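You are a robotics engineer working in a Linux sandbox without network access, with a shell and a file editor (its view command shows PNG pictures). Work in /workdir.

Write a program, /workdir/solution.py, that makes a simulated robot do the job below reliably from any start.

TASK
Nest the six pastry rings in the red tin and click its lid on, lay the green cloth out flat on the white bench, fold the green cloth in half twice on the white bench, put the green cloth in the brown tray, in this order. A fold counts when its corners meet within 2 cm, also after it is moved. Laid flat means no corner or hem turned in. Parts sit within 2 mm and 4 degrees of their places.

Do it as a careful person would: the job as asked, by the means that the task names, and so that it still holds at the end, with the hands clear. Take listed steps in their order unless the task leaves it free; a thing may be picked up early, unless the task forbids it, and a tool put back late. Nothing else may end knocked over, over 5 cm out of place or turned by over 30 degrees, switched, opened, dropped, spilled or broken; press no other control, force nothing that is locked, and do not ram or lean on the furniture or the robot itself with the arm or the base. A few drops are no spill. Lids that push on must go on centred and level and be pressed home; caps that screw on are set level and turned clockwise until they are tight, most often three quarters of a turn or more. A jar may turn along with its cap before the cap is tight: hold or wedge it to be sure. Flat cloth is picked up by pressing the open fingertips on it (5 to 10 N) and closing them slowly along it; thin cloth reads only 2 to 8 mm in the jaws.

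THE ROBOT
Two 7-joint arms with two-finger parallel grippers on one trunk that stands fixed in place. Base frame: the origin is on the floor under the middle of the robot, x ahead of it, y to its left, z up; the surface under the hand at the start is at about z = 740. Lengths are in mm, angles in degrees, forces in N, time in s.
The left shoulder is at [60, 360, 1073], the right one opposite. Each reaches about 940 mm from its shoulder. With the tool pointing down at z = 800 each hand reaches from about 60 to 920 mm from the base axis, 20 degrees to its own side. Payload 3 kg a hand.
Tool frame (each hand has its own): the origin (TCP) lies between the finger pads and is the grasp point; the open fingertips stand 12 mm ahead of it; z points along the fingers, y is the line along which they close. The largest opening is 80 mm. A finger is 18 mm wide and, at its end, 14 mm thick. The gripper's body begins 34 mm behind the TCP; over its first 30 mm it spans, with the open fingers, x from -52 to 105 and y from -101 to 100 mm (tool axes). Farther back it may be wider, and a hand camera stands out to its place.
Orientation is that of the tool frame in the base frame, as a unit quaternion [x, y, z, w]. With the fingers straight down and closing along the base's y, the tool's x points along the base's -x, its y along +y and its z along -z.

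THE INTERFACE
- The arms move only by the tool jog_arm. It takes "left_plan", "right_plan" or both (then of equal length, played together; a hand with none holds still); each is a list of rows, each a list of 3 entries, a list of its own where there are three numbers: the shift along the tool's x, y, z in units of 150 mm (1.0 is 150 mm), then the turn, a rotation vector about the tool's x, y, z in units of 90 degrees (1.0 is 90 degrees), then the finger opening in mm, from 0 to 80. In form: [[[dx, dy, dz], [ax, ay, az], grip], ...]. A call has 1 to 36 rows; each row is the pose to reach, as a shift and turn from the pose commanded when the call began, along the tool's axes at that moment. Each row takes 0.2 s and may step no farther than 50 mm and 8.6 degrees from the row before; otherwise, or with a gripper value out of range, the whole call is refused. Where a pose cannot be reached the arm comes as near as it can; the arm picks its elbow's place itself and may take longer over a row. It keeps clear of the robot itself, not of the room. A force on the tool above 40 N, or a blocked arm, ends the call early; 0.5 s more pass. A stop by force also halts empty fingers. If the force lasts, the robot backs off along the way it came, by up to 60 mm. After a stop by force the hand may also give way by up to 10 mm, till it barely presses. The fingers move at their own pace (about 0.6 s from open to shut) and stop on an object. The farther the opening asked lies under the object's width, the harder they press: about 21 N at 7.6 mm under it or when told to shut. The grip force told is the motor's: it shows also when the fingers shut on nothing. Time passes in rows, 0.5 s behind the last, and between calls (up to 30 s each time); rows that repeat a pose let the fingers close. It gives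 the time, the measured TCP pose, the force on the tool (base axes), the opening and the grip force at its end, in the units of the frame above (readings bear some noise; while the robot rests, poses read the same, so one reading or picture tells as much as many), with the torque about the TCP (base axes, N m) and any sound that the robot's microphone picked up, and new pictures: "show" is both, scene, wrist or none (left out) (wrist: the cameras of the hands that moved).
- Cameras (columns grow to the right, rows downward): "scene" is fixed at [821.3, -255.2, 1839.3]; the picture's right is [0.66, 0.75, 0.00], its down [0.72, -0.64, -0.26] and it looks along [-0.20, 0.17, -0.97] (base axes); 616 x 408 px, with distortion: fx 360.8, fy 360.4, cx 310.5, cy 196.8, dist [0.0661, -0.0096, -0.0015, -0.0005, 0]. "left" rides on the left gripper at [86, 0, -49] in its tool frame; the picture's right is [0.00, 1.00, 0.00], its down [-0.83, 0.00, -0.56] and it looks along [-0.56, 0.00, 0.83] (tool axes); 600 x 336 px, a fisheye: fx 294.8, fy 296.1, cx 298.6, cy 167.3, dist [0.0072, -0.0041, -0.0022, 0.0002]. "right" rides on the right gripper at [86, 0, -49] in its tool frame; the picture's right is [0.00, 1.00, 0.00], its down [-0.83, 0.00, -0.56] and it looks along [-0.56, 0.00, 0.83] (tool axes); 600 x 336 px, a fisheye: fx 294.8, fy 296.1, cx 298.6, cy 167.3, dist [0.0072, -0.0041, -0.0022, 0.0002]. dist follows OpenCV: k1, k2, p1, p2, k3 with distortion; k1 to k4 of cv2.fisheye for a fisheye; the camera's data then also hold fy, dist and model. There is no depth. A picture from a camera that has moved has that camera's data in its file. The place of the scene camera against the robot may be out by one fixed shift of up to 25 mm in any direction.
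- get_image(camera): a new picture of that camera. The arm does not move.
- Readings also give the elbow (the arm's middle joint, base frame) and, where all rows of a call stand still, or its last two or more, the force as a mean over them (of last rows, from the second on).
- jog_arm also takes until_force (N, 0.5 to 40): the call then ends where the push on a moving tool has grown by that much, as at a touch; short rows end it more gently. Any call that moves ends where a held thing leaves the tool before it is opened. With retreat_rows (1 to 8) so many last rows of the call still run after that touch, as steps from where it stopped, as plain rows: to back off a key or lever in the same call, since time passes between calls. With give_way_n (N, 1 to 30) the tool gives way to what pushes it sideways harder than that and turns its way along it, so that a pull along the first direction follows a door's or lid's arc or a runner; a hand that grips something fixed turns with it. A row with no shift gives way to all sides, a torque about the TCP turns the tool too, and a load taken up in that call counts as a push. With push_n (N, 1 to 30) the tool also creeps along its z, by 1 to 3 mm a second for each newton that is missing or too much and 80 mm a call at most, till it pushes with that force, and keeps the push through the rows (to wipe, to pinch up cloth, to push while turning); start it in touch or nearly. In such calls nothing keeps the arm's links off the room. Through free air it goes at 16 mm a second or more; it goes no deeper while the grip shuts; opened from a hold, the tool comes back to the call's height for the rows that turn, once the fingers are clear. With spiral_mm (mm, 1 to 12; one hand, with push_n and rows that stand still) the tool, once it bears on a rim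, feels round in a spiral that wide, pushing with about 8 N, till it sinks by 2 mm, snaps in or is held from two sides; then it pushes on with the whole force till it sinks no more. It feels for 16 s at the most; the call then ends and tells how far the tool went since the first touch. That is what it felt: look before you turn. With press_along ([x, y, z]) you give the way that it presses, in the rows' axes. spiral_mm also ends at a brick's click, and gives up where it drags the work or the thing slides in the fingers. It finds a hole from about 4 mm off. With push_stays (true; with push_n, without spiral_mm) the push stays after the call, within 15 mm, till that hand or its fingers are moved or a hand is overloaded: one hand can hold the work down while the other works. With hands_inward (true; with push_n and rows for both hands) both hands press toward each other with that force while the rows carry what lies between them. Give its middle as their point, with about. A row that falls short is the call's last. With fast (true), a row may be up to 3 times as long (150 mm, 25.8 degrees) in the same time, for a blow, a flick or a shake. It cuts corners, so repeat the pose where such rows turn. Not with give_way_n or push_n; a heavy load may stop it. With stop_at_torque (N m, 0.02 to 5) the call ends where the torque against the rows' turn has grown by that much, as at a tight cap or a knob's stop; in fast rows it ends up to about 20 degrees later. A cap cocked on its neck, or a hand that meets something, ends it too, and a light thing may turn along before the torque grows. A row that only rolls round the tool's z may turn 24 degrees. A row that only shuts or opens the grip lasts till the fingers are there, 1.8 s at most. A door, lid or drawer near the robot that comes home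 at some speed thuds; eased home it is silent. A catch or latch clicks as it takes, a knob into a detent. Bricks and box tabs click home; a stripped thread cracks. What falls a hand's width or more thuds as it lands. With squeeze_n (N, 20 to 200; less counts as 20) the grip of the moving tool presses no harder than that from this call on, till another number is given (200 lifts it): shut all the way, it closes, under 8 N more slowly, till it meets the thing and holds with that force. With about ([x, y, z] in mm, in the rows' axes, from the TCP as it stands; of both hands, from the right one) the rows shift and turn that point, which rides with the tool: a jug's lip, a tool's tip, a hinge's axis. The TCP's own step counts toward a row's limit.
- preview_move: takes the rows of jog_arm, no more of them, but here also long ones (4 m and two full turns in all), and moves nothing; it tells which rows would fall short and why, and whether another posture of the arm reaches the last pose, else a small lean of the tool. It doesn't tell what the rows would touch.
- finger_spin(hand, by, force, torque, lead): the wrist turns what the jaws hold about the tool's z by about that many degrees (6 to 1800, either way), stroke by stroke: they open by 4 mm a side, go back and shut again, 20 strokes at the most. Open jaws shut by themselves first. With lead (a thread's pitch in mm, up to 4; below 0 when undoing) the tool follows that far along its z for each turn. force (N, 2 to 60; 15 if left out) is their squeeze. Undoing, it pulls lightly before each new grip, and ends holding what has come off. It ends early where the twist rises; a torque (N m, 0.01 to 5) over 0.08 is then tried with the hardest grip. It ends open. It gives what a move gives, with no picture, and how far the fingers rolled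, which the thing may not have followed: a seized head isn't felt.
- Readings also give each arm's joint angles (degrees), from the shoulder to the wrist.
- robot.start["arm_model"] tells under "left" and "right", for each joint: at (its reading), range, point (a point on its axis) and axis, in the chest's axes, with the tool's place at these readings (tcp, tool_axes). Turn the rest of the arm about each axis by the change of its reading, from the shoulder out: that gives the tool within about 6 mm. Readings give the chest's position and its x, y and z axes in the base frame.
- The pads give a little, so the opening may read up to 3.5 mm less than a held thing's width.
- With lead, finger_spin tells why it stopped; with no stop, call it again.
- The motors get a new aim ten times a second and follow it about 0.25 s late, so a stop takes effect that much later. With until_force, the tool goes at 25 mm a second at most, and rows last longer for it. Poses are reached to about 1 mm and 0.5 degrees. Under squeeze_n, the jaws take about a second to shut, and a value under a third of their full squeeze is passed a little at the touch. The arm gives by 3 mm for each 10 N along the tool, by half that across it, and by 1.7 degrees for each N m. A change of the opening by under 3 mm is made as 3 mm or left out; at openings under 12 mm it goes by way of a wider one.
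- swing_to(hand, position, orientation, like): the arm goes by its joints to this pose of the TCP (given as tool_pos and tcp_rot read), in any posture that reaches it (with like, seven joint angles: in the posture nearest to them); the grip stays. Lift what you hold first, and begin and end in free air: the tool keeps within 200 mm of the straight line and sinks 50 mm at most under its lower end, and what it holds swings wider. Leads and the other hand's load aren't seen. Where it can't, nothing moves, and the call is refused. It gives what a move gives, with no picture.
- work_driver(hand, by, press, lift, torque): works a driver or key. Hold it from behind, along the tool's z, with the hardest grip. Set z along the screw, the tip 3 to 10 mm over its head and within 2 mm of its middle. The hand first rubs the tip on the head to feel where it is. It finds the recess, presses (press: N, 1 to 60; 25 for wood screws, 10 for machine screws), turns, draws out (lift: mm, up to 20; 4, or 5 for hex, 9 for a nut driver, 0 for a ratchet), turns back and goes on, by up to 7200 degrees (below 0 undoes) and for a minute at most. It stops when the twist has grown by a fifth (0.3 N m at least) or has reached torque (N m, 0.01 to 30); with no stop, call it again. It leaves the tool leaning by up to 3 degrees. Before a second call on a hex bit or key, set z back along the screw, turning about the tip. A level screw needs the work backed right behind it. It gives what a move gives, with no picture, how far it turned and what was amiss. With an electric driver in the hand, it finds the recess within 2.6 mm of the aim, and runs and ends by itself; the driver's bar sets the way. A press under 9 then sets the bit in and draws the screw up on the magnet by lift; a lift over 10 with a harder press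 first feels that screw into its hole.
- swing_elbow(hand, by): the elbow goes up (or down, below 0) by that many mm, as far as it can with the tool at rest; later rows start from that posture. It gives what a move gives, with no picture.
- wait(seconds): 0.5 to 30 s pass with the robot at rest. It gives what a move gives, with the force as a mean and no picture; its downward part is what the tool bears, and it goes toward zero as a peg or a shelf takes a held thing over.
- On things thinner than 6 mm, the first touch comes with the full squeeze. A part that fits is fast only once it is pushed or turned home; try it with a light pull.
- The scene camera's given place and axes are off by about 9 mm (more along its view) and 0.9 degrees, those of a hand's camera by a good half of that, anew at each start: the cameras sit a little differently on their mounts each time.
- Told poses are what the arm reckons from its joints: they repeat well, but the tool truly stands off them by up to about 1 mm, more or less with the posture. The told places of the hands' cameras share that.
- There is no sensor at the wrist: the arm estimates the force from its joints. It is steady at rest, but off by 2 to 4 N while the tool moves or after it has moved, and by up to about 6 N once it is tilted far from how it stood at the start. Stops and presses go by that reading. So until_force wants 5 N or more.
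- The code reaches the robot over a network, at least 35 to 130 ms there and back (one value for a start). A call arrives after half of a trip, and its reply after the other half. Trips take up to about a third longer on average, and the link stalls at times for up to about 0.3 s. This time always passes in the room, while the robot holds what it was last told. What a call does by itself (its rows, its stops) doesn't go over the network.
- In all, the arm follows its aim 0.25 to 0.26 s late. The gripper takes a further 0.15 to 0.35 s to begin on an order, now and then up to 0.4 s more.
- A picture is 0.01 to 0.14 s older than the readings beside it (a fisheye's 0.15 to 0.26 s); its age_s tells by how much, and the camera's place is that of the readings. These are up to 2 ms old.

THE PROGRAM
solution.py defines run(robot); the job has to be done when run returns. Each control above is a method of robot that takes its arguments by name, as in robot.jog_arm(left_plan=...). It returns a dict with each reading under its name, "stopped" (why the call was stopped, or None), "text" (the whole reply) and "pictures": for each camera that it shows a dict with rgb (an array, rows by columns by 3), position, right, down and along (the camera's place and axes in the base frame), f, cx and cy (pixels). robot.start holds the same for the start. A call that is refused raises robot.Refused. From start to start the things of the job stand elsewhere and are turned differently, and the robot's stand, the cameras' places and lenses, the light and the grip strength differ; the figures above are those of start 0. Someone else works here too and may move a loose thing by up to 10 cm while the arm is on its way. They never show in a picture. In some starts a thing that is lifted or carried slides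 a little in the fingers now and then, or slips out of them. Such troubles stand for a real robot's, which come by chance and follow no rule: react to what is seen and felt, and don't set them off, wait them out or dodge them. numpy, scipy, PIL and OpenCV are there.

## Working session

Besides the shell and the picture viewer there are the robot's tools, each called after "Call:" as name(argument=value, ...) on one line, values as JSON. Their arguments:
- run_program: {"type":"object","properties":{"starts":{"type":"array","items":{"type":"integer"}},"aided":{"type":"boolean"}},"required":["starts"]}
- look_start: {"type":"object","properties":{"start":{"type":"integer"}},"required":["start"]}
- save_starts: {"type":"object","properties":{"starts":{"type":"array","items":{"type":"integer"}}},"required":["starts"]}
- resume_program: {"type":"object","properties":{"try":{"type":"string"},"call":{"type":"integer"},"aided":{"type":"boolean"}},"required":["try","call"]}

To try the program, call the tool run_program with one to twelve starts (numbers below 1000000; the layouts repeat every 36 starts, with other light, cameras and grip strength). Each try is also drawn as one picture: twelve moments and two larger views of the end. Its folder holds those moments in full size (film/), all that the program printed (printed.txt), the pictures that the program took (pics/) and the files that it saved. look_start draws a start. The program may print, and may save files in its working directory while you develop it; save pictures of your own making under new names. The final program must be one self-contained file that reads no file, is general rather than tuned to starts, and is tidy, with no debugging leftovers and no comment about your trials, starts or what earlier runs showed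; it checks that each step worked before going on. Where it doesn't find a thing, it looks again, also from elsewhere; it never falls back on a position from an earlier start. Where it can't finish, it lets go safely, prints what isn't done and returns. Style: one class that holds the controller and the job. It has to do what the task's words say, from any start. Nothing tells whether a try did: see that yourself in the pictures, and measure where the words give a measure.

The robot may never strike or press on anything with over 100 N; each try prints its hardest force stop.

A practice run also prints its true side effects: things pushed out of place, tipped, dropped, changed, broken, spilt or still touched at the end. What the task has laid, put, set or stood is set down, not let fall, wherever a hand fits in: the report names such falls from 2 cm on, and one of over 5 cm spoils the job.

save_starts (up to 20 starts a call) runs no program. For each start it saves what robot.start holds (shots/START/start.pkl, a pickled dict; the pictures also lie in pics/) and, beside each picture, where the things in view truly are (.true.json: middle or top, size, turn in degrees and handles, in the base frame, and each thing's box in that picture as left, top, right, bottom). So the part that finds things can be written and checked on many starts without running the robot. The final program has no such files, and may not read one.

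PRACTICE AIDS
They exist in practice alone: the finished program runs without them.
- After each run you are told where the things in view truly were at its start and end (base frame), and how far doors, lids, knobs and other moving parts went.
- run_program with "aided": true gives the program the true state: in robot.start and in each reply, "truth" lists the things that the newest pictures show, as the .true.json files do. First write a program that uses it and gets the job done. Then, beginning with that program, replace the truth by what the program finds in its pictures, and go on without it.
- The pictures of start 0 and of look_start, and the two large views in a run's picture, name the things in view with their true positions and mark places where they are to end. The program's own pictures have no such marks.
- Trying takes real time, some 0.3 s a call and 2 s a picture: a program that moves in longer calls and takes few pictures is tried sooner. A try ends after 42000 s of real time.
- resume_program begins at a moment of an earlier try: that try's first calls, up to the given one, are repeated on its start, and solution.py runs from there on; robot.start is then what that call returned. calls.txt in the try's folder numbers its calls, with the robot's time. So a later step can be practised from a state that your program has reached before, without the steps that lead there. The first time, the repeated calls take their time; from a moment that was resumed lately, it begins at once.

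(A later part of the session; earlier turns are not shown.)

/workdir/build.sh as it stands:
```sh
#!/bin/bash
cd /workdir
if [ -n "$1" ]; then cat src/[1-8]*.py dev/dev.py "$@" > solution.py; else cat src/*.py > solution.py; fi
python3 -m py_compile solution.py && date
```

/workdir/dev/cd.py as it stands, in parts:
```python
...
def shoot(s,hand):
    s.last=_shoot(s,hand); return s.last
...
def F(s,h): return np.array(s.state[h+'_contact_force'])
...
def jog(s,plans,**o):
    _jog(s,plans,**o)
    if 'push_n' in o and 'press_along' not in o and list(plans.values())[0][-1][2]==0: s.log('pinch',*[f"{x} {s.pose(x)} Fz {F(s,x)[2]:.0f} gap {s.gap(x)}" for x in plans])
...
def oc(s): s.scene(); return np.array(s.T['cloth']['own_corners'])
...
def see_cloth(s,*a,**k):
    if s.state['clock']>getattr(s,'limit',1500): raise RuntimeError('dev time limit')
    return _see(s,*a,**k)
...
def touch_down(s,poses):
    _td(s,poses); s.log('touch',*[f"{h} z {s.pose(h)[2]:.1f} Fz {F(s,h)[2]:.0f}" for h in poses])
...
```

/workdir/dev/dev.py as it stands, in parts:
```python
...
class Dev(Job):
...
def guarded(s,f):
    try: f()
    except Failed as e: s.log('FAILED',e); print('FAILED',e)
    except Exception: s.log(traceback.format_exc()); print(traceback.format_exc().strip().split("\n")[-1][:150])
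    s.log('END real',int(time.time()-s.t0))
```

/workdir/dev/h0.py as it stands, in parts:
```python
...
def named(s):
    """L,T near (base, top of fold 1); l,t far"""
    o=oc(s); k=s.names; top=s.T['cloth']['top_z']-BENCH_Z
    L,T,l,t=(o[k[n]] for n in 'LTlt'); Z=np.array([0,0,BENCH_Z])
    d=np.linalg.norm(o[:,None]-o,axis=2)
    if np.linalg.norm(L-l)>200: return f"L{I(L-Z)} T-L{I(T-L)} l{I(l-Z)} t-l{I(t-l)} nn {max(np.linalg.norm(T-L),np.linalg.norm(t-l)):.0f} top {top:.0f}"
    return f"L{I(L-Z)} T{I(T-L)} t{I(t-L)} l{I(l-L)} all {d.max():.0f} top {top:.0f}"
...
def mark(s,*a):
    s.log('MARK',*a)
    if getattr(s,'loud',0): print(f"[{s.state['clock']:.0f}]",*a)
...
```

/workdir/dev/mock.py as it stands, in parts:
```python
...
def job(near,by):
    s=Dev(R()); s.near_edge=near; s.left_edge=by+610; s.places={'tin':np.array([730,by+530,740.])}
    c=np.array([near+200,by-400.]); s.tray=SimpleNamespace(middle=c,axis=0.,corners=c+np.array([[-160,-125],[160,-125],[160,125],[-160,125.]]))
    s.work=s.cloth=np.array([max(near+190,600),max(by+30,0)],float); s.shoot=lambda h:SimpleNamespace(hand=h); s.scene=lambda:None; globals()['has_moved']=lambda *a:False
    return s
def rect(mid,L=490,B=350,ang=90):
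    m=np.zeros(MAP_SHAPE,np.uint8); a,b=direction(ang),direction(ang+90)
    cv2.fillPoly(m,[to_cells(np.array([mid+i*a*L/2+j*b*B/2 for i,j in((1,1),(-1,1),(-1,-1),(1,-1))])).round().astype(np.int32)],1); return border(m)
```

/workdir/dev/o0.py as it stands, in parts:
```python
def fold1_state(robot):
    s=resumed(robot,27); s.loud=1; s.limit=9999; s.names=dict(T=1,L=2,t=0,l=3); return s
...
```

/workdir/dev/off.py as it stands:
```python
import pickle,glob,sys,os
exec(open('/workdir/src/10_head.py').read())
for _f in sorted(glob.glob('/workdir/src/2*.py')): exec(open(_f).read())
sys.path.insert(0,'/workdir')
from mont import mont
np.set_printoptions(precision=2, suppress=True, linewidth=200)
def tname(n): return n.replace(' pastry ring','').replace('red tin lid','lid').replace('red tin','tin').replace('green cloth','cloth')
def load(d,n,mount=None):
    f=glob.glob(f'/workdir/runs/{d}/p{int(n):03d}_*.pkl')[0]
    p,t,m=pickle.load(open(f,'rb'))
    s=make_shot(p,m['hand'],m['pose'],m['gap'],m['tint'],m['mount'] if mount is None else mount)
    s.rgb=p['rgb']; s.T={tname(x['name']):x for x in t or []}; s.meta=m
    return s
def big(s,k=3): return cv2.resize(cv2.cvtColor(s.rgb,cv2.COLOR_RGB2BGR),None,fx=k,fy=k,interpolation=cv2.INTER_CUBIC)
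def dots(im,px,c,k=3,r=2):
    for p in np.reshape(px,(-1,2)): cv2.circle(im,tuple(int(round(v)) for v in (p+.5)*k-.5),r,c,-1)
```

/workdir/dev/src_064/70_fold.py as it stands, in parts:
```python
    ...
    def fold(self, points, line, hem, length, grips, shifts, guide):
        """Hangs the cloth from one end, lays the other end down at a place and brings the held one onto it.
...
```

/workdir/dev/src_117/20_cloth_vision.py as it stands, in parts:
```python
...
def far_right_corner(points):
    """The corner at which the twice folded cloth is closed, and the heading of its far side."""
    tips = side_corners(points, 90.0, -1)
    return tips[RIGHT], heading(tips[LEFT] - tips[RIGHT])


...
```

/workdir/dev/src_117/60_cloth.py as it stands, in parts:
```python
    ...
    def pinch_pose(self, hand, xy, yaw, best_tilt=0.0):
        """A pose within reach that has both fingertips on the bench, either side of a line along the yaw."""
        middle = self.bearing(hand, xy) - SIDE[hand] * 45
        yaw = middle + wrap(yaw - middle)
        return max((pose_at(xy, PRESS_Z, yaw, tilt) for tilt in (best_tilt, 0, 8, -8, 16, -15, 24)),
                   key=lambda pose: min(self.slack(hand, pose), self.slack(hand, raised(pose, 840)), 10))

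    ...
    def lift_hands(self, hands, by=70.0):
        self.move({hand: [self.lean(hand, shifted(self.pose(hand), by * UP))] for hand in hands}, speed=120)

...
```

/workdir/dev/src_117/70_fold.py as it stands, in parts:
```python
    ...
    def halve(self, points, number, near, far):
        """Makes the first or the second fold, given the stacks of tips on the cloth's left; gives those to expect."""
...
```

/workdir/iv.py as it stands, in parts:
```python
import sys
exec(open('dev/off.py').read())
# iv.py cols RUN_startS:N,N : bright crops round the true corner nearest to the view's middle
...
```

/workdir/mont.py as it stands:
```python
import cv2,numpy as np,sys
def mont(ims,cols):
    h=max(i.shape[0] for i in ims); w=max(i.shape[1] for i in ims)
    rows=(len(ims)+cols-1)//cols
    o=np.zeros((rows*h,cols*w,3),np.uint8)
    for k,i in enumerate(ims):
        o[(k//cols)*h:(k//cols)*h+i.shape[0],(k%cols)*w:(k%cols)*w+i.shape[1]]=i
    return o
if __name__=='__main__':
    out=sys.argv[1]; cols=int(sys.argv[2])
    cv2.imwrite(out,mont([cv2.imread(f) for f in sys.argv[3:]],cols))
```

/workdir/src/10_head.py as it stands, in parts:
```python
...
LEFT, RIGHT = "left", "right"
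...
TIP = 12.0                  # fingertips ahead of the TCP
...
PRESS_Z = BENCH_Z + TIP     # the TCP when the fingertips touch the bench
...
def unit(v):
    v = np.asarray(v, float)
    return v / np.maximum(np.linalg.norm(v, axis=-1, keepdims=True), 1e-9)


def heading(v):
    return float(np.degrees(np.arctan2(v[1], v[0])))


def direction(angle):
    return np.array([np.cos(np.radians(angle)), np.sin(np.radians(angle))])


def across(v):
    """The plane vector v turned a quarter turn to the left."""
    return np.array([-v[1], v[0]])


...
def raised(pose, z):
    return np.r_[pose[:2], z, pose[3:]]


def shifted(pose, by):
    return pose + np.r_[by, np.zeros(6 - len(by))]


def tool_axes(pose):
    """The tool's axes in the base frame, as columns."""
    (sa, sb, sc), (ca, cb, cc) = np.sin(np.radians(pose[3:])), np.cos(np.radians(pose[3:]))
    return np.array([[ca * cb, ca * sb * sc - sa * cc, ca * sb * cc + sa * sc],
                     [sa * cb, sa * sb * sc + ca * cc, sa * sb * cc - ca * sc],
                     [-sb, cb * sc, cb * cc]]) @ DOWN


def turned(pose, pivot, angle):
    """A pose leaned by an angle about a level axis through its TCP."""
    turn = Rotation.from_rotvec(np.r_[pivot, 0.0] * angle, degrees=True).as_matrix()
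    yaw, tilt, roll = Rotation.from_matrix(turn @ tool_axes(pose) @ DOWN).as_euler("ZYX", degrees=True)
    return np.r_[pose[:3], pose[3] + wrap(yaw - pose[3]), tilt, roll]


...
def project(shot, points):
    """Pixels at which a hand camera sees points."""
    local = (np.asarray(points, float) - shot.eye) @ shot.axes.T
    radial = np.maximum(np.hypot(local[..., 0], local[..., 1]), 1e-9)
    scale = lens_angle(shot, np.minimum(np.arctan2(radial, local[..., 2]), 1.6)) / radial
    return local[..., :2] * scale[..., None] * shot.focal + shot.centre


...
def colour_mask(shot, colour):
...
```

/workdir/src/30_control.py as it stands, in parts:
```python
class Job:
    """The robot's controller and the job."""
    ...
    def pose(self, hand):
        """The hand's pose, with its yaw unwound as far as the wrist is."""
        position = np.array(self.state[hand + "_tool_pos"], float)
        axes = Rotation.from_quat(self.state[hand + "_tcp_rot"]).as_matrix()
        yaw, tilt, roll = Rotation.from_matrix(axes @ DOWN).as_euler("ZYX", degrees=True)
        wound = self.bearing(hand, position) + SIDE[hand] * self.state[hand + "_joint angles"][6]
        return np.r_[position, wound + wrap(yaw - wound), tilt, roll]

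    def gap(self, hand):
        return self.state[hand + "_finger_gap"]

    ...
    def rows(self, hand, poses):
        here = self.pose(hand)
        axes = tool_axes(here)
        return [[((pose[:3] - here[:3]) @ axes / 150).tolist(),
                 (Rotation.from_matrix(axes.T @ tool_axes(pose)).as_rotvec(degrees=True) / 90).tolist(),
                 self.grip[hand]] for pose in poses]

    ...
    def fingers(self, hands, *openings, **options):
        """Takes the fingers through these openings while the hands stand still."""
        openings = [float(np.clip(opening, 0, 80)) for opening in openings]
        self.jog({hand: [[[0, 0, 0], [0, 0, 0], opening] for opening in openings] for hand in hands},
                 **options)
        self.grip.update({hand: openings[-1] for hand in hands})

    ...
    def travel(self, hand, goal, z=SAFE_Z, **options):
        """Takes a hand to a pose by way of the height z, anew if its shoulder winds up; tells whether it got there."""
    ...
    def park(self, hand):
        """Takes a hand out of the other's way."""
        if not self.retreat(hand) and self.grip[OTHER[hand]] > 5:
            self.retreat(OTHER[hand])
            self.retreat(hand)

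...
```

View /workdir/view/a.png

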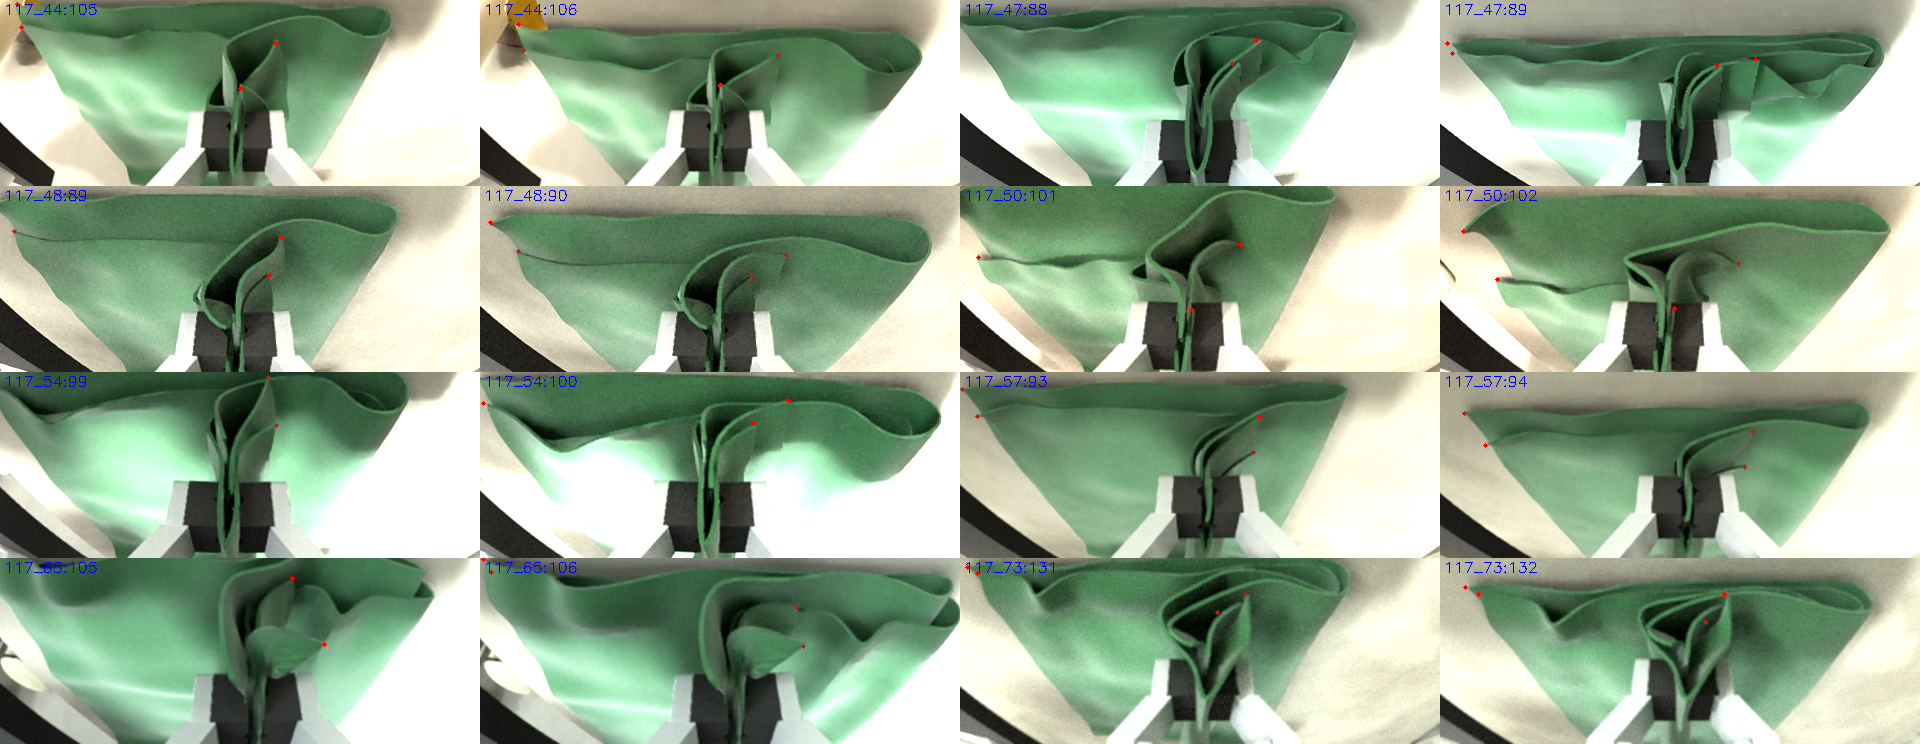

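```bash
cd /workdir
grep -h "plan 1" -A2 runs/117_start*/log.txt | grep "pinch" | cut -c1-150 | head -5; grep -h "scoop" -B3 runs/117_start*/log.txt | grep "touch\|pinch" | cut -c1-120
cat >> dev/o0.py <<'E'
def TQ(s): return np.array(s.state['left_torque'])
def feed(s,xy,way,by,pitch,rock=0.,overlap=5.,end=14.,push=20.,tilt=-8.):
    g=end+by; s.grip[LEFT]=g
    p=max((s.pinch_pose(LEFT,xy-(overlap+g/2-TIP*np.radians(pitch))*way,heading(way)+t,tilt) for t in (90,-90)),key=lambda p:-abs(p[3]+40))
    p=turned(p,across(way),pitch)
    s.travel(LEFT,raised(p,PRESS_Z+48),z=PRESS_Z+48); s.touch_down({LEFT:p}); t0=TQ(s); z0=s.pose(LEFT)[2]; f0=F(s,LEFT)[2]
    s.fingers([LEFT],*[g]*7,push_n=push); t1=TQ(s); z1=s.pose(LEFT)[2]; f1=F(s,LEFT)[2]; n0=s.shoot(LEFT).n
    here=s.pose(LEFT); g=s.gap(LEFT); k=max(1,int(by//3.2)); sh=np.r_[0,np.repeat(np.arange(1,k+1)/k,2),1,1,1]; gaps=g+sh*(end-g); gaps[0]=s.grip[LEFT]
    poses=[shifted(turned(here,across(way),rock*q),(q*(g-end)/2+TIP*np.radians(rock*q))*way) for q in np.r_[0,sh[:-1]]]
    s.jog({LEFT:[r[:2]+[float(x)] for r,x in zip(s.rows(LEFT,poses),gaps)]},push_n=push); s.grip[LEFT]=end
    n1=s.shoot(LEFT).n; t2=TQ(s); a=across(way); real=np.degrees(np.arcsin(-tool_axes(here)[:2,2]@way))
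    s.lift_hands([LEFT],45); mark(s,f'feed by {by} pitch {pitch} ({real:.1f}) z {z0:.1f} {z1:.1f} F {f0:.0f} {f1:.0f} tq {t0[:2]@a:.2f} {t1[:2]@a:.2f} {t2[:2]@a:.2f} g {g} p{n0},{n1}\n    ',named(s))
def tips(s):
    o=oc(s); return [o[s.names[n]].astype(float) for n in 'LTtl']
def fold2(s):
    L,T,t,l=tips(s); s.halve(s.see_cloth(),1,np.array([L,T]),np.array([l,t])); mark(s,'fold2',named(s))
E
cat > dev/o2.py <<'E'
CURLS=(6.5,26.)
PAGE_TURNS=(0,((((110,70),(25,150),(85,92)),45),(((70,62),(38,44)),45),(((6,24),),45),(((0,20),),0)))
def test(s):
    s.park(RIGHT); L,T,t,l=tips(s); w=across(unit((l-L)[:2]))
    feed(s,L[:2]+28*unit((l-L)[:2]),w,10,4.,2.)
    fold2(s)
    for pitch in (8.,6.):
        L,T,t,l=tips(s); w=direction(far_right_corner(s.see_cloth())[1]+90) if pitch==8 else w; s.park(RIGHT)
        feed(s,T[:2]+25*across(w),w,10,pitch,pitch/2)
def run(robot):
    s=fold1_state(robot); guarded(s,lambda:test(s))
E
./build.sh dev/cd.py dev/h0.py dev/o0.py dev/o2.py
cat > /tmp/m11.py <<'E'
exec(open('/workdir/dev/mock.py').read())
s=job(320,-10); s.loud=1; s.names=dict(T=1,L=2,t=0,l=3)
s.T['cloth']=dict(own_corners=[[754,88,745],[409,84,745],[407,95,741],[763,90,741]],top_z=755)
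s.shoot=lambda h:SimpleNamespace(hand=h,n=0)
s.see_cloth=lambda *a:rect(np.array([585,-28.]),350,243,0)
s.follow=lambda f,sh,st,*a:st
test(s); print(s.robot.bad[:5])
E
python3 /tmp/m11.py | cut -c1-150
```

```text
[940s p103] pinch left [708.9  99.3 755.6 -85.5  -8.2   0.4] Fz 10 gap 4.2 right [730.7 -98.8 755.8  94.7  -8.2  -0.4] Fz 11 gap 4.0
[705s p86] pinch left [682.8 107.3 757.3 -99.6  -8.    0.4] Fz 10 gap 8.9 right [653.4 -86.9 755.6  80.5  -7.6  -0.9] Fz 11 gap 4.4
[752s p87] pinch left [673.6 120.5 755.6 -94.1  -8.2   0.7] Fz 10 gap 5.0 right [660.6 -80.1 756.   85.9  -8.1  -0.6] Fz 12 gap 4.5
[889s p99] pinch left [681.5 111.7 754.6 -91.1  -8.    0.6] Fz 11 gap 4.1 right [677.8 -85.  755.2  88.8  -7.5  -0.7] Fz 10 gap 3.5
[803s p97] pinch left [676.9 114.9 755.9 -91.2  -7.9   0.4] Fz 11 gap 8.2 right [675.8 -85.2 756.1  88.6  -8.1  -0.4] Fz 10 gap 4.4
[1033s p118] touch right z 755.0 Fz 1
[1038s p118] pinch right [ 607.2 -104.3  757.    94.9   -0.    15.5] Fz 9 gap 8.6
[999s p114] touch right z 754.7 Fz 0
[1003s p114] pinch right [534.8 -80.  756.2  85.6   0.1  15.5] Fz 9 gap 7.7
[904s p112] touch right z 755.3 Fz 2
[908s p112] pinch right [562.5 -74.2 757.5  84.7  -0.2  14.7] Fz 8 gap 10.6
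[1128s p118] touch right z 754.9 Fz 2
[1132s p118] pinch right [559.4 -66.2 756.7  75.6  -0.3  15.3] Fz 9 gap 7.5
[1436s p144] touch right z 755.4 Fz -1
[1440s p144] pinch right [559.8 -73.9 756.6  81.8   0.   15.4] Fz 8 gap 4.3
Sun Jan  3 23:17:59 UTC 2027
[15] feed by 10 pitch 4.0 (4.0) z 748.0 748.0 F 0 0 tq 0.00 0.00 0.00 g 24.0 p0,0
     L[407,95,1] T-L[2,-11,4] l[763,90,1] t-l[-9,-2,4] nn 12 top 15
[72] fold2 L[407,95,1] T-L[2,-11,4] l[763,90,1] t-l[-9,-2,4] nn 12 top 15
[86] feed by 10 pitch 8.0 (7.9) z 748.0 748.0 F 0 0 tq 0.00 0.00 0.00 g 24.0 p0,0
     L[407,95,1] T-L[2,-11,4] l[763,90,1] t-l[-9,-2,4] nn 12 top 15
[97] feed by 10 pitch 6.0 (5.9) z 748.0 748.0 F 0 0 tq 0.00 0.00 0.00 g 24.0 p0,0
     L[407,95,1] T-L[2,-11,4] l[763,90,1] t-l[-9,-2,4] nn 12 top 15
[]
```

```bash
cd /workdir; sed -i 's/w,10,4.,2.)/w,10,2.,.7)/; s/for pitch in (8.,6.)/for pitch in (4.,6.)/; s/if pitch==8/if pitch==4/; s/pitch,pitch\/2)/pitch,pitch\/3)/' dev/o2.py; sed -i 's/push=20.,tilt/push=13.,tilt/' dev/o0.py; ./build.sh dev/cd.py dev/h0.py dev/o0.py dev/o2.py; python3 /tmp/m11.py | cut -c1-100 | tail -3
```

```text
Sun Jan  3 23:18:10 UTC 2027
[97] feed by 10 pitch 6.0 (5.9) z 748.0 748.0 F 0 0 tq 0.00 0.00 0.00 g 24.0 p0,0
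     L[407,95,1] T-L[2,-11,4] l[763,90,1] t-l[-9,-2,4] nn 12 top 15
[]
```

Call:
resume_program(try="106_start27", call=434, aided=true)

```text
start 27: the program ran to its end; ended at 849 s after 30 calls; force stops 0; side effects: dough cloth is still touched; picture: runs/119_start27/film.png
truly, at the start (base frame, mm): red tin middle [520.0, 266.0, 750.0], turned -20.0 degrees; purple pastry ring middle [623.0, 287.0, 755.0], turned 5.0 degrees; green pastry ring middle [376.0, 263.0, 755.0], turned -68.0 degrees; yellow pastry ring middle [446.0, 399.0, 755.0], turned -130.0 degrees; orange pastry ring middle [666.0, 416.0, 755.0], turned 42.0 degrees; pink pastry ring middle [537.0, 479.0, 755.0], turned 57.0 degrees; teal pastry ring middle [602.0, 146.0, 755.0], turned 48.0 degrees; red tin lid middle [747.0, 204.0, 764.0], turned -171.0 degrees; green cloth middle [585.0, -75.0, 760.0], its own corners [[497.0, 20.0, 741.0], [618.0, -23.0, 741.0], [642.0, -65.0, 760.0], [501.0, -171.0, 742.0]], 22% lying open; white bench top [660.0, -10.0, 740.0], turned -90.0 degrees; shift tray top [520.0, -410.0, 744.0], turned -90.0 degrees; brown tray middle [520.0, -410.0, 755.0], turned -90.0 degrees
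truly, at the end (base frame, mm): red tin middle [523.0, 465.0, 750.0], turned -26.0 degrees; red tin lid middle [523.0, 465.0, 774.0], turned -176.0 degrees; green cloth middle [528.0, -32.0, 755.0], its own corners [[560.0, 88.0, 781.0], [411.0, 88.0, 748.0], [412.0, 99.0, 744.0], [571.0, 89.0, 755.0]], 28% lying open; white bench top [660.0, -10.0, 740.0], turned -90.0 degrees; shift tray top [520.0, -410.0, 744.0], turned -90.0 degrees; brown tray middle [520.0, -410.0, 755.0], turned -90.0 degrees
[814] feed by 10 pitch 2.0 (2.1) z 756.5 756.3 F 0 6 tq 0.07 0.08 -0.01 g 23.8 p3,4
     L[410,100,7] T-L[-1,-10,2] l[763,90,1] t-l[-9,-2,7] nn 12 top 15
FAILED the corners of the cloth are not where they should be
```

```bash
cd /workdir; cat runs/119_start27/log.txt | cut -c1-170; ls runs/119_start27/*.pkl | xargs -n1 basename | tr '\n' ' '; cat mz2.py; cat mv.py
```

```text
[807s p2] touch left z 756.5 Fz 0
[814s p5] MARK feed by 10 pitch 2.0 (2.1) z 756.5 756.3 F 0 6 tq 0.07 0.08 -0.01 g 23.8 p3,4
     L[410,100,7] T-L[-1,-10,2] l[763,90,1] t-l[-9,-2,7] nn 12 top 15
[821s p7] cloth_outline area 88 (398,-147 a83 b5) (763,-159 a90 b3) (762,88 a91 b4) (407,97 a94 b4)
      mid [582.5 -30.1] ax -2 L [364.7 355.6] B [246.6 244.3] rough 4 blunt 4
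      own [[754,88,748],[409,90,749],[410,100,747],[763,90,741]] nn 12 all 354 open 0.5 top 755
[835s p9] touch left z 757.4 Fz -1 right z 756.4 Fz 2
[841s p9] pinch left [677.2  68.9 756.8 -91.8  -7.9   0.5] Fz 10 gap 4.0 right [ 673.9 -133.1  755.6   88.    -7.6   -0.5] Fz 11 gap 4.0
[849s p11] fold_over FAILED the corners of the cloth are not where they should be
[849s p11] FAILED the corners of the cloth are not where they should be
[849s p11] END real 239
p001_scene.pkl p002_scene.pkl p003_left.pkl p004_left.pkl p005_scene.pkl p006_scene.pkl p007_right.pkl p008_left.pkl p009_right.pkl p010_left.pkl p011_left.pkl import sys,glob,cv2,pickle,numpy as np
from mont import mont
ims=[]
for n in sys.argv[3:]:
    r,k=n.split(':') if ':' in n else (sys.argv[1],n)
    d=sorted(glob.glob(f'runs/{r}*'))[-1] if '_' not in r else sorted(glob.glob(f'runs/*{r}'))[-1]
    f=glob.glob(f'{d}/p{int(k):03d}_*.pkl')[0]; im=np.ascontiguousarray(pickle.load(open(f,'rb'))[0]['rgb'][...,::-1])
    im=im[146:336,170:450].astype(float); g=im[...,1][im[...,1]>im[...,2]*1.25]
    im=np.clip(im*(170/np.percentile(g if len(g)>50 else im,95)),0,255).astype(np.uint8)
    im=cv2.resize(im,None,fx=1.3,fy=1.3,interpolation=cv2.INTER_CUBIC); cv2.putText(im,n,(3,14),0,.5,(0,255,255),1); ims.append(im)
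cv2.imwrite('view/a.png',mont(ims,int(sys.argv[2])))
import sys,glob,cv2,pickle,numpy as np
from mont import mont
# mv.py RUN cols items : N = picture, mN = map
d=(glob.glob(f'runs/{sys.argv[1]}') or sorted(glob.glob(f'runs/{sys.argv[1]}*')))[-1]; ims=[]
for n in sys.argv[3:]:
    dd=d
    if ':' in n: dd,n=n.split(':'); dd=sorted(glob.glob(f'runs/*{dd}'))[-1]
    if n[0]=='m': im=cv2.imread(f'{dd}/m{int(n[1:]):03d}.jpg')[30:340,20:520]
    else:
        f=glob.glob(f'{dd}/p{int(n):03d}_*.pkl')[0]; im=np.ascontiguousarray(pickle.load(open(f,'rb'))[0]['rgb'][...,::-1])
        im=cv2.resize(im[10:345,120:560],(407,310)) if 'scene' in f else cv2.resize(im,(500,280),interpolation=cv2.INTER_AREA)
    im=np.ascontiguousarray(im); cv2.putText(im,n,(3,14),0,.5,(0,255,255),1); ims.append(im)
cv2.imwrite('view/a.png',mont(ims,int(sys.argv[2])))
```

```bash
cd /workdir; cat > bv.py <<'E'
import sys
exec(open('dev/off.py').read())
# bv.py cols RUN_startS:N,N : bright whole wrist pictures with true tips
ims=[]
for it in sys.argv[2:]:
    st,ns=it.split(':')
    for n in ns.split(','):
        s=load(st,n); im=s.rgb[...,::-1].astype(np.float32); m=colour_mask(s,'cloth')>.5
        im=np.ascontiguousarray(np.clip(im*120/np.median(im[m][:,1]),0,255).astype(np.uint8))
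        for q in project(s,np.array(s.T['cloth']['own_corners'],float)): cv2.circle(im,(int(q[0]),int(q[1])),2,(0,0,255),-1)
        im=np.ascontiguousarray(im[50:]); cv2.putText(im,f"{st[:3]}_{st[-3:]}:{n}",(3,14),0,.5,(255,0,0),1); ims.append(im)
cv2.imwrite('view/a.png',mont(ims,int(sys.argv[1])))
E
python3 bv.py 3 119_start27:3,4,11 117_start148:69,70 117_start154:79 117_start150:81,83 117_start173:112
```

```text
(no output)
```

View /workdir/view/a.png

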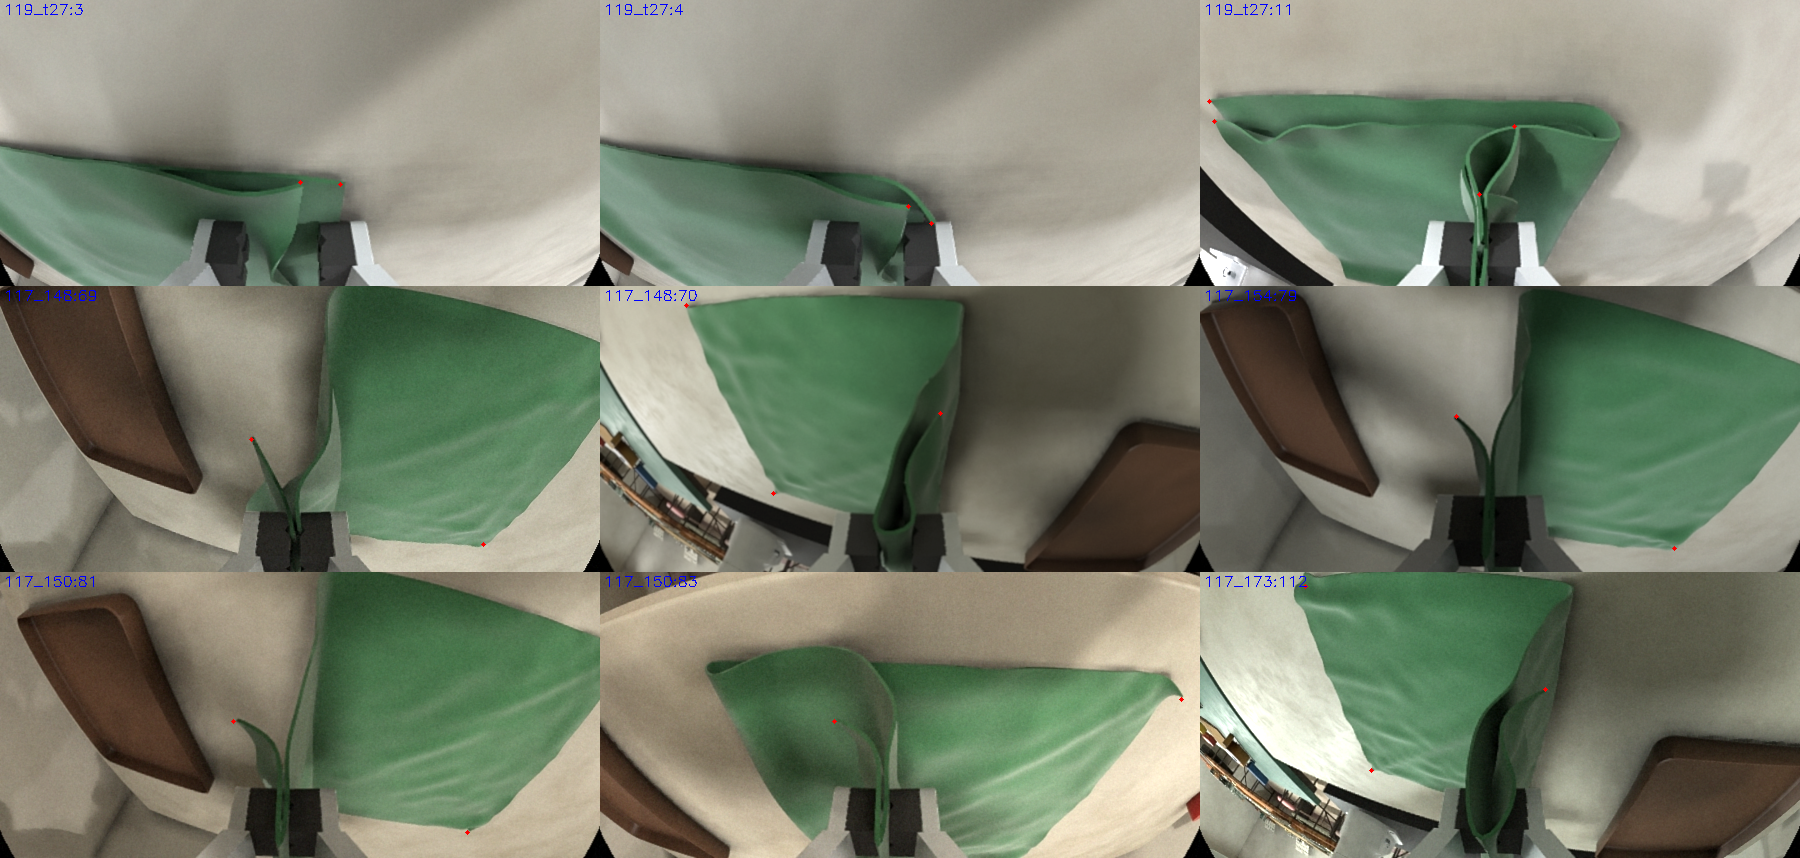

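```bash
cd /workdir; cat > dev/o2.py <<'E'
CURLS=(6.5,26.)
PAGE_TURNS=(0,((((110,70),(20,150),(85,92)),45),(((70,62),(38,44)),45),(((6,24),),45),(((0,20),),0)))
_fl=Job.follow
def follow(s,fold,shots,stacks,side,reach):
    if side==fold.way: return _fl(s,fold,shots,stacks,side,reach)
    mark(s,'  stage',shots[LEFT].n,named(s)); return stacks
Dev.follow=follow
def test(s):
    s.park(RIGHT); L,T,t,l=tips(s); w=across(unit((l-L)[:2]))
    feed(s,L[:2]+28*unit((l-L)[:2]),w,7,4.5,1.5,overlap=6)
    fold2(s)
    for pitch in (7.,9.):
        L,T,t,l=tips(s); w=direction(178); s.park(RIGHT)
        feed(s,T[:2]+25*across(w),w,10,pitch,pitch/2.5,overlap=6)
def run(robot):
    s=fold1_state(robot); guarded(s,lambda:test(s))
E
sed -i 's/push=13.,tilt/push=16.,tilt/' dev/o0.py; ./build.sh dev/cd.py dev/h0.py dev/o0.py dev/o2.py; python3 /tmp/m11.py | cut -c1-100 | tail -3
```

```text
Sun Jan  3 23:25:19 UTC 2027
[97] feed by 10 pitch 9.0 (8.9) z 748.0 748.0 F 0 0 tq 0.00 0.00 0.00 g 24.0 p0,0
     L[407,95,1] T-L[2,-11,4] l[763,90,1] t-l[-9,-2,4] nn 12 top 15
[]
```

Call:
resume_program(try="106_start27", call=434, aided=true)

```text
start 27: the program ran to its end; ended at 924 s after 77 calls; force stops 2, the hardest at 52 N; side effects: none; picture: runs/120_start27/film.png
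truly, at the start (base frame, mm): red tin middle [520.0, 266.0, 750.0], turned -20.0 degrees; purple pastry ring middle [623.0, 287.0, 755.0], turned 5.0 degrees; green pastry ring middle [376.0, 263.0, 755.0], turned -68.0 degrees; yellow pastry ring middle [446.0, 399.0, 755.0], turned -130.0 degrees; orange pastry ring middle [666.0, 416.0, 755.0], turned 42.0 degrees; pink pastry ring middle [537.0, 479.0, 755.0], turned 57.0 degrees; teal pastry ring middle [602.0, 146.0, 755.0], turned 48.0 degrees; red tin lid middle [747.0, 204.0, 764.0], turned -171.0 degrees; green cloth middle [585.0, -75.0, 760.0], its own corners [[497.0, 20.0, 741.0], [618.0, -23.0, 741.0], [642.0, -65.0, 760.0], [501.0, -171.0, 742.0]], 22% lying open; white bench top [660.0, -10.0, 740.0], turned -90.0 degrees; shift tray top [520.0, -410.0, 744.0], turned -90.0 degrees; brown tray middle [520.0, -410.0, 755.0], turned -90.0 degrees
truly, at the end (base frame, mm): red tin middle [523.0, 465.0, 750.0], turned -26.0 degrees; red tin lid middle [523.0, 465.0, 774.0], turned -176.0 degrees; green cloth middle [501.0, -37.0, 744.0], its own corners [[428.0, 84.0, 746.0], [410.0, 78.0, 744.0], [414.0, 88.0, 744.0], [430.0, 86.0, 758.0]], 26% lying open; white bench top [660.0, -10.0, 740.0], turned -90.0 degrees; shift tray top [520.0, -410.0, 744.0], turned -90.0 degrees; brown tray middle [520.0, -410.0, 755.0], turned -90.0 degrees
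[815] feed by 7 pitch 4.5 (3.9) z 757.1 757.0 F -1 2 tq 0.08 0.14 -0.70 g 20.9 p3,4
     L[409,95,6] T-L[0,-9,1] l[763,90,1] t-l[-9,-2,7] nn 12 top 15
[848]   stage 10 L[412,94,4] T-L[-1,-10,2] l[607,86,54] t-l[-7,-2,28] nn 29 top 115
[851]   stage 12 L[411,94,5] T[0,-10,1] t[144,-9,35] l[158,-8,10] all 159 top 71
[853]   stage 14 L[411,94,5] T[0,-10,1] t[113,-9,15] l[138,-7,4] all 138 top 51
[896] fold2 L[415,91,4] T[-2,-11,2] t[19,-5,2] l[22,-4,14] all 28 top 18
[911] feed by 10 pitch 7.0 (6.9) z 758.3 757.9 F 3 10 tq -0.44 -0.39 -0.51 g 23.8 p20,21
     L[414,88,4] T[-3,-10,1] t[17,-4,2] l[19,-2,14] all 27 top 18
[924] feed by 10 pitch 9.0 (8.7) z 758.6 758.1 F 3 17 tq -0.52 -0.86 -0.42 g 24.0 p24,25
     L[414,88,4] T[-4,-10,0] t[14,-4,2] l[16,-2,14] all 26 top 18
```

```bash
cd /workdir; grep "  !" runs/120_start27/log.txt | cut -c1-220; python3 bv.py 3 120_start27:3,4,14,20,21,12,24,25
```

```text
[810s p2]   ! stopped in row 7 (left hand): the force on the tool passed its limit at 52 N (the readings are from after the stop); the commanded pose is now the measured one
[910s p20]   ! stopped in row 6 (left hand): the force on the tool passed its limit at 42 N (the readings are from after the stop); the commanded pose is now the measured one
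```

View /workdir/view/a.png

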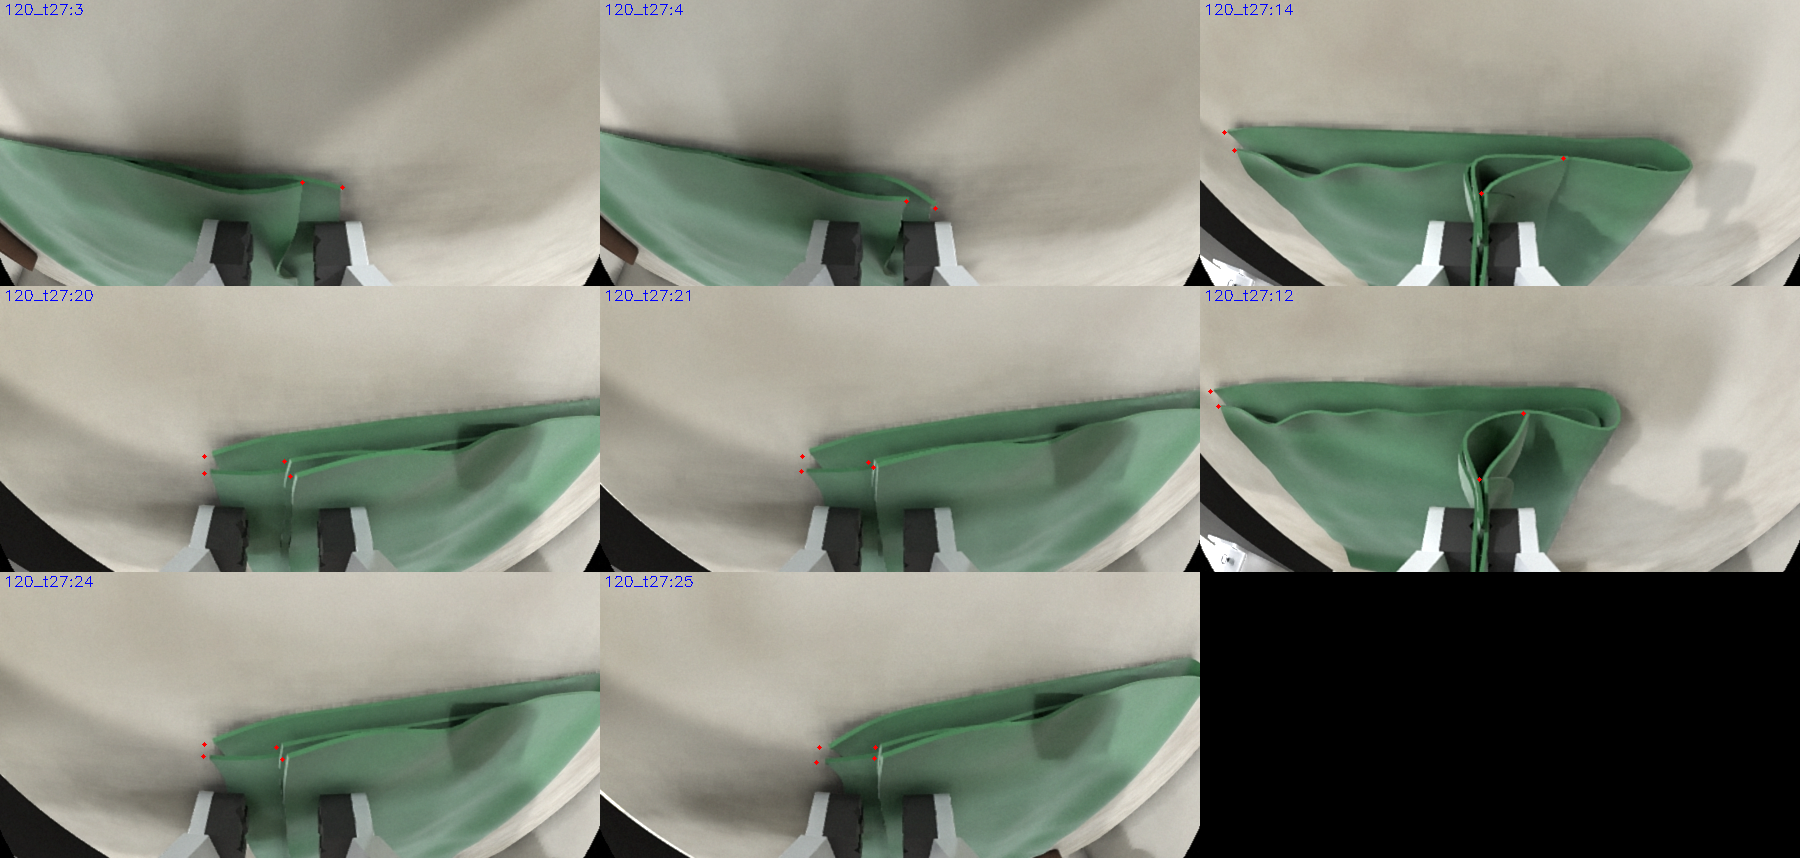

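```bash
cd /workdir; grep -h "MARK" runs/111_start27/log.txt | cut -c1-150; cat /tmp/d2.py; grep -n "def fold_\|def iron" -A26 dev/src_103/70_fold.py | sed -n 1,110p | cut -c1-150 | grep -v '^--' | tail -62
```

```text
[939s p4] MARK unset 78.0 14 3 63.8 L[410,71,2] T[-5,-12,0] t[2,9,0] l[12,10,15] all 32 top 19
[951s p7] MARK unset 53.0 7 6 46.0 L[411,71,2] T[-5,-12,-1] t[2,9,0] l[12,10,16] all 33 top 19
[964s p10] MARK unset 53.0 16 9 37.2 L[412,71,2] T[-5,-13,0] t[2,9,-1] l[12,9,16] all 32 top 19
[967s p13] MARK PROFILE end 12 L[412,71,2] T[-5,-13,0] t[2,9,-1] l[12,9,16] all 32 top 19
src=open('/workdir/dev/off.py').read(); exec(src)
import inspect as _i, time
code=open('/workdir/src/20_cloth_vision.py').read().replace('np.arange(-20, 64, 0.5)','np.arange(-20, 112, 0.5)'); exec(code)
from rc import recs,I
out={1:[],2:[]}
for key,rs in recs('112').items():
    for r in rs:
        if r['kind']=='inspect' and len(r['mean'])<=2:
            points,side=r['points'],r['side']; tip=side_corners(points,90.,side)[LEFT]; yaw=wrap(fit_rectangle(points).axis,90)-90+45*side; cs=[]
            for n in (r['n']-2,r['n']-1,r['n']):
                with suppress(Failed): cs.append(corner_near(load(key[0],n),tip,direction(yaw),35))
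            far=[int((np.linalg.norm(visible_tips(c)-c.tip,axis=1)>35).sum()) for c in cs]
            b=r['true']['L' if side>0 else 'l']; exp=np.array([b,b+[-6,-3,0]])
            st=likely_stacks(cs,exp)
            out[len(r['mean'])].append(''.join(map(str,far))+f":{np.mean(breadth_of(st)<20):.1f}")
for k in out: print(k,*out[k])
56-
57-        def seen(hand, reach):
58-            return corner_near(self.shoot(hand), tips[hand], inward(hem.line, hand), reach, BENCH_Z + 3).tip
59-
60-        def approach(*steps, **options):
61-            line = pair_between(tips[LEFT], tips[RIGHT], hem.line).line
62-            forward = direction(line - 90)
63-            poses = self.end_poses({hand: tips[hand] + 3 * forward - 7 * direction(line) for hand in HANDS}, line, depths)
64-            apart = (poses[LEFT] - poses[RIGHT])[:2]
65-            excess = max(0.0, np.linalg.norm(apart) - hem.span - 1) * unit(apart)
66-            paths = {hand: [shifted(pose, np.r_[distance * forward - SIDE[hand] * excess / 2, height, -SIDE[hand] * toe])
67-                            for distance, height, toe in steps] for hand, pose in poses.items()}
68-            self.check_hold(HANDS, self.move({hand: [self.lean(hand, pose) if pose[2] > 810 else pose for pose in path]
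97:    def fold_second(self, points):
98-        """Turns the far half of the halved cloth over onto the near half, like a page, and irons its hem open."""
99-        (far, line), base = self.far_side(points), rear_corners(points, 90.0)[0]
100-        line = heading(sum(far[hand] - base[hand] for hand in HANDS)) + 90
101-        back = direction(line + 90)
102-        shots = self.hover(self.hem_poses(far, line, -48, 18), points, 64.0)
103-        taking = self.hem_poses(self.seen_ends(shots, far, line, -1, 25), line, -48, 18)
104-        self.pinch(taking, dict.fromkeys(HANDS, back))
105-        start = {hand: self.pose(hand)[:2] for hand in HANDS}
106-        for steps in (((0.15, 34), (0.5, 72), (0.8, 44)), ((0.97, 24),), ((1.0, 20),)):
107-            ends = self.hem_poses(base, line, 78, 16)
108-            self.check_hold(HANDS, self.move(
109-                {hand: [pose_at(start[hand] + share * (end[:2] - start[hand]), PRESS_Z + height, *end[3:])
110-                        for share, height in steps] for hand, end in ends.items()}, speed=80, dwell=3))
111-            if steps[-1][0] < 1:
112-                base = self.seen_ends({LEFT: self.shoot(LEFT)}, base, line, 1, 45)
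113-        self.fingers(HANDS, 15, 30, 40, 40)
114-        self.lift_hands(HANDS, 50)
115-        for inside in (130, 85):
116-            self.iron(self.hem_poses(base, line, inside, 26), back)
117-        self.cloth = sum(base.values()) / 2 - BREADTH / 4 * back
118-
119:    def fold_cloth(self):
120-        """Spreads the cloth and folds it twice, anew if a fold turns out badly; gives its outline."""
121-        folds = 0
122-        while self.state["clock"] < PATIENCE + 200:
123-            try:
124-                points = self.see_cloth() if folds else self.spread()
125-                if folds and not lies_folded(points, folds):
126-                    folds = 0
127-                elif folds == 2:
128-                    return points
129-                else:
130-                    (self.fold_second if folds else self.fold_first)(points)
131-                    folds += 1
132-            except Failed:
133-                if self.state["clock"] > PATIENCE:
134-                    raise
135-                self.put_down()
136-        raise Failed("the folds do not come out even")
137-
138-    def scoop(self, tip, line):
139-        """With the right hand, pins the folded cloth near its closed corner and pushes the far crease up against the pin."""
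140-        back, opening, pitches = direction(line + 90), 46.0, (4.0, 15.0)
141-
142-        def pin(pose, gap):
143-            return pose[:3] + tool_axes(pose) @ [0, max(gap, 4) / 2, TIP]
144-
145-        def over(tip):
```

```bash
cd /workdir; for s in 106 76 78 90 92 95; do echo $s $(grep -m1 -i "variant\|RIDGE" runs/107_start$s/log.txt | cut -c1-60); grep "MARK fold2" -B9 runs/107_start$s/log.txt | grep "pinch left\|released\|ironed" | sed 's/.*Fz [0-9]* gap \([0-9.]*\) right.*/ gap \1/' | cut -c1-110; done; cat dev/k1.py | head; for s in 100_start10 100_start15 100_start27 103_start3 103_start38 103_start44 103_start52 103_start68; do echo $s $(grep -m1 "MARK fold2" -B6 runs/$s/log.txt | grep "pinch left" | tail -1 | sed 's/.*Fz [0-9]* gap \([0-9.]*\) right.*/ gap \1/'); done; sed -n '/def iron/,/def smooth/p' dev/src_103/60_cloth.py
```

```text
106 [834s p71] MARK variant 0 48.0 64.0
[967s p97]   ironed L[484,40,9] T[-5,-9,-4] t[33,-9,23] l[49,-7,19] all 59 top 33
[981s p98]   ironed L[486,43,5] T[-5,-11,-2] t[-18,-7,-2] l[-9,-5,2] all 19 top 19
76 [1217s p86] MARK variant 0 52.5 74.0
[1353s p112]   ironed L[386,74,4] T[-4,-8,4] t[23,-14,23] l[58,-3,12] all 63 top 37
[1367s p113]   ironed L[387,75,4] T[-4,-8,2] t[-4,-12,2] l[4,7,12] all 23 top 23
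78 [1286s p98] MARK variant 0 35.0 50.0
[1408s p124]   ironed L[422,203,2] T[-10,-27,-1] t[-15,-20,1] l[28,-25,38] all 57 top 40
[1422s p125]   ironed L[424,203,1] T[-10,-27,0] t[-15,-20,1] l[-11,-5,4] all 29 top 17
90 [605s p64] MARK variant 0 52.5 74.0
[741s p90]   ironed L[428,88,3] T[-17,-15,-2] t[-16,-6,3] l[0,-4,23] all 32 top 26
[756s p91]   ironed L[431,87,3] T[-17,-15,-2] t[-16,-6,3] l[-14,1,16] all 24 top 22
[1173s p136]   ironed L[449,103,4] T[1,-15,5] t[2,-7,0] l[64,-6,7] all 65 top 34
[1188s p137]   ironed L[449,100,3] T[1,-14,4] t[2,-3,1] l[13,-2,16] all 21 top 20
92 [737s p76] MARK variant 0 52.5 74.0
[881s p102]   ironed L[404,91,1] T[2,-14,4] t[2,2,5] l[50,-12,7] all 52 top 37
[900s p103]   ironed L[383,86,1] T[1,-15,5] t[-1,2,7] l[27,-26,55] all 67 top 56
[1419s p152]   ironed L[403,87,1] T[-4,-9,2] t[3,2,9] l[32,-10,20] all 40 top 28
[1433s p153]   ironed L[406,87,1] T[-4,-9,2] t[2,2,5] l[25,-9,19] all 34 top 20
95 [911s p83] MARK variant 0 52.5 74.0
[1044s p109]   ironed L[479,90,6] T[-15,-30,12] t[1,-18,30] l[14,-30,43] all 54 top 49
[1057s p110]   ironed L[464,97,7] T[-20,-23,6] t[-14,-7,12] l[12,-29,32] all 45 top 40
def run(robot):
    s=Dev(robot); s.limit=1350; guarded(s,lambda:attempts(s,[(48.,64.),(35.,50.),(52.5,74.)]))
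100_start10
100_start15
100_start27
103_start3
103_start38
103_start44
103_start52
103_start68
    def iron(self, poses, way):
        """Unrolls a flap: at each pose one finger pins the cloth while the other, a little raised, strokes this way."""
        poses = {hand: turned(pose, across(way), -1.5) for hand, pose in poses.items()}
        self.grip.update(dict.fromkeys(poses, 0.0))
        self.move({hand: [raised(pose, PRESS_Z + 48)] for hand, pose in poses.items()}, speed=150, dwell=2)
        self.touch_down(poses)
        self.rub(dict.fromkeys(poses, 80.0), dict.fromkeys(poses, -way), 10.0)
        self.lift_hands(poses, 40)

    def smooth_corners(self, under=0.0, stroke=14.0):
```

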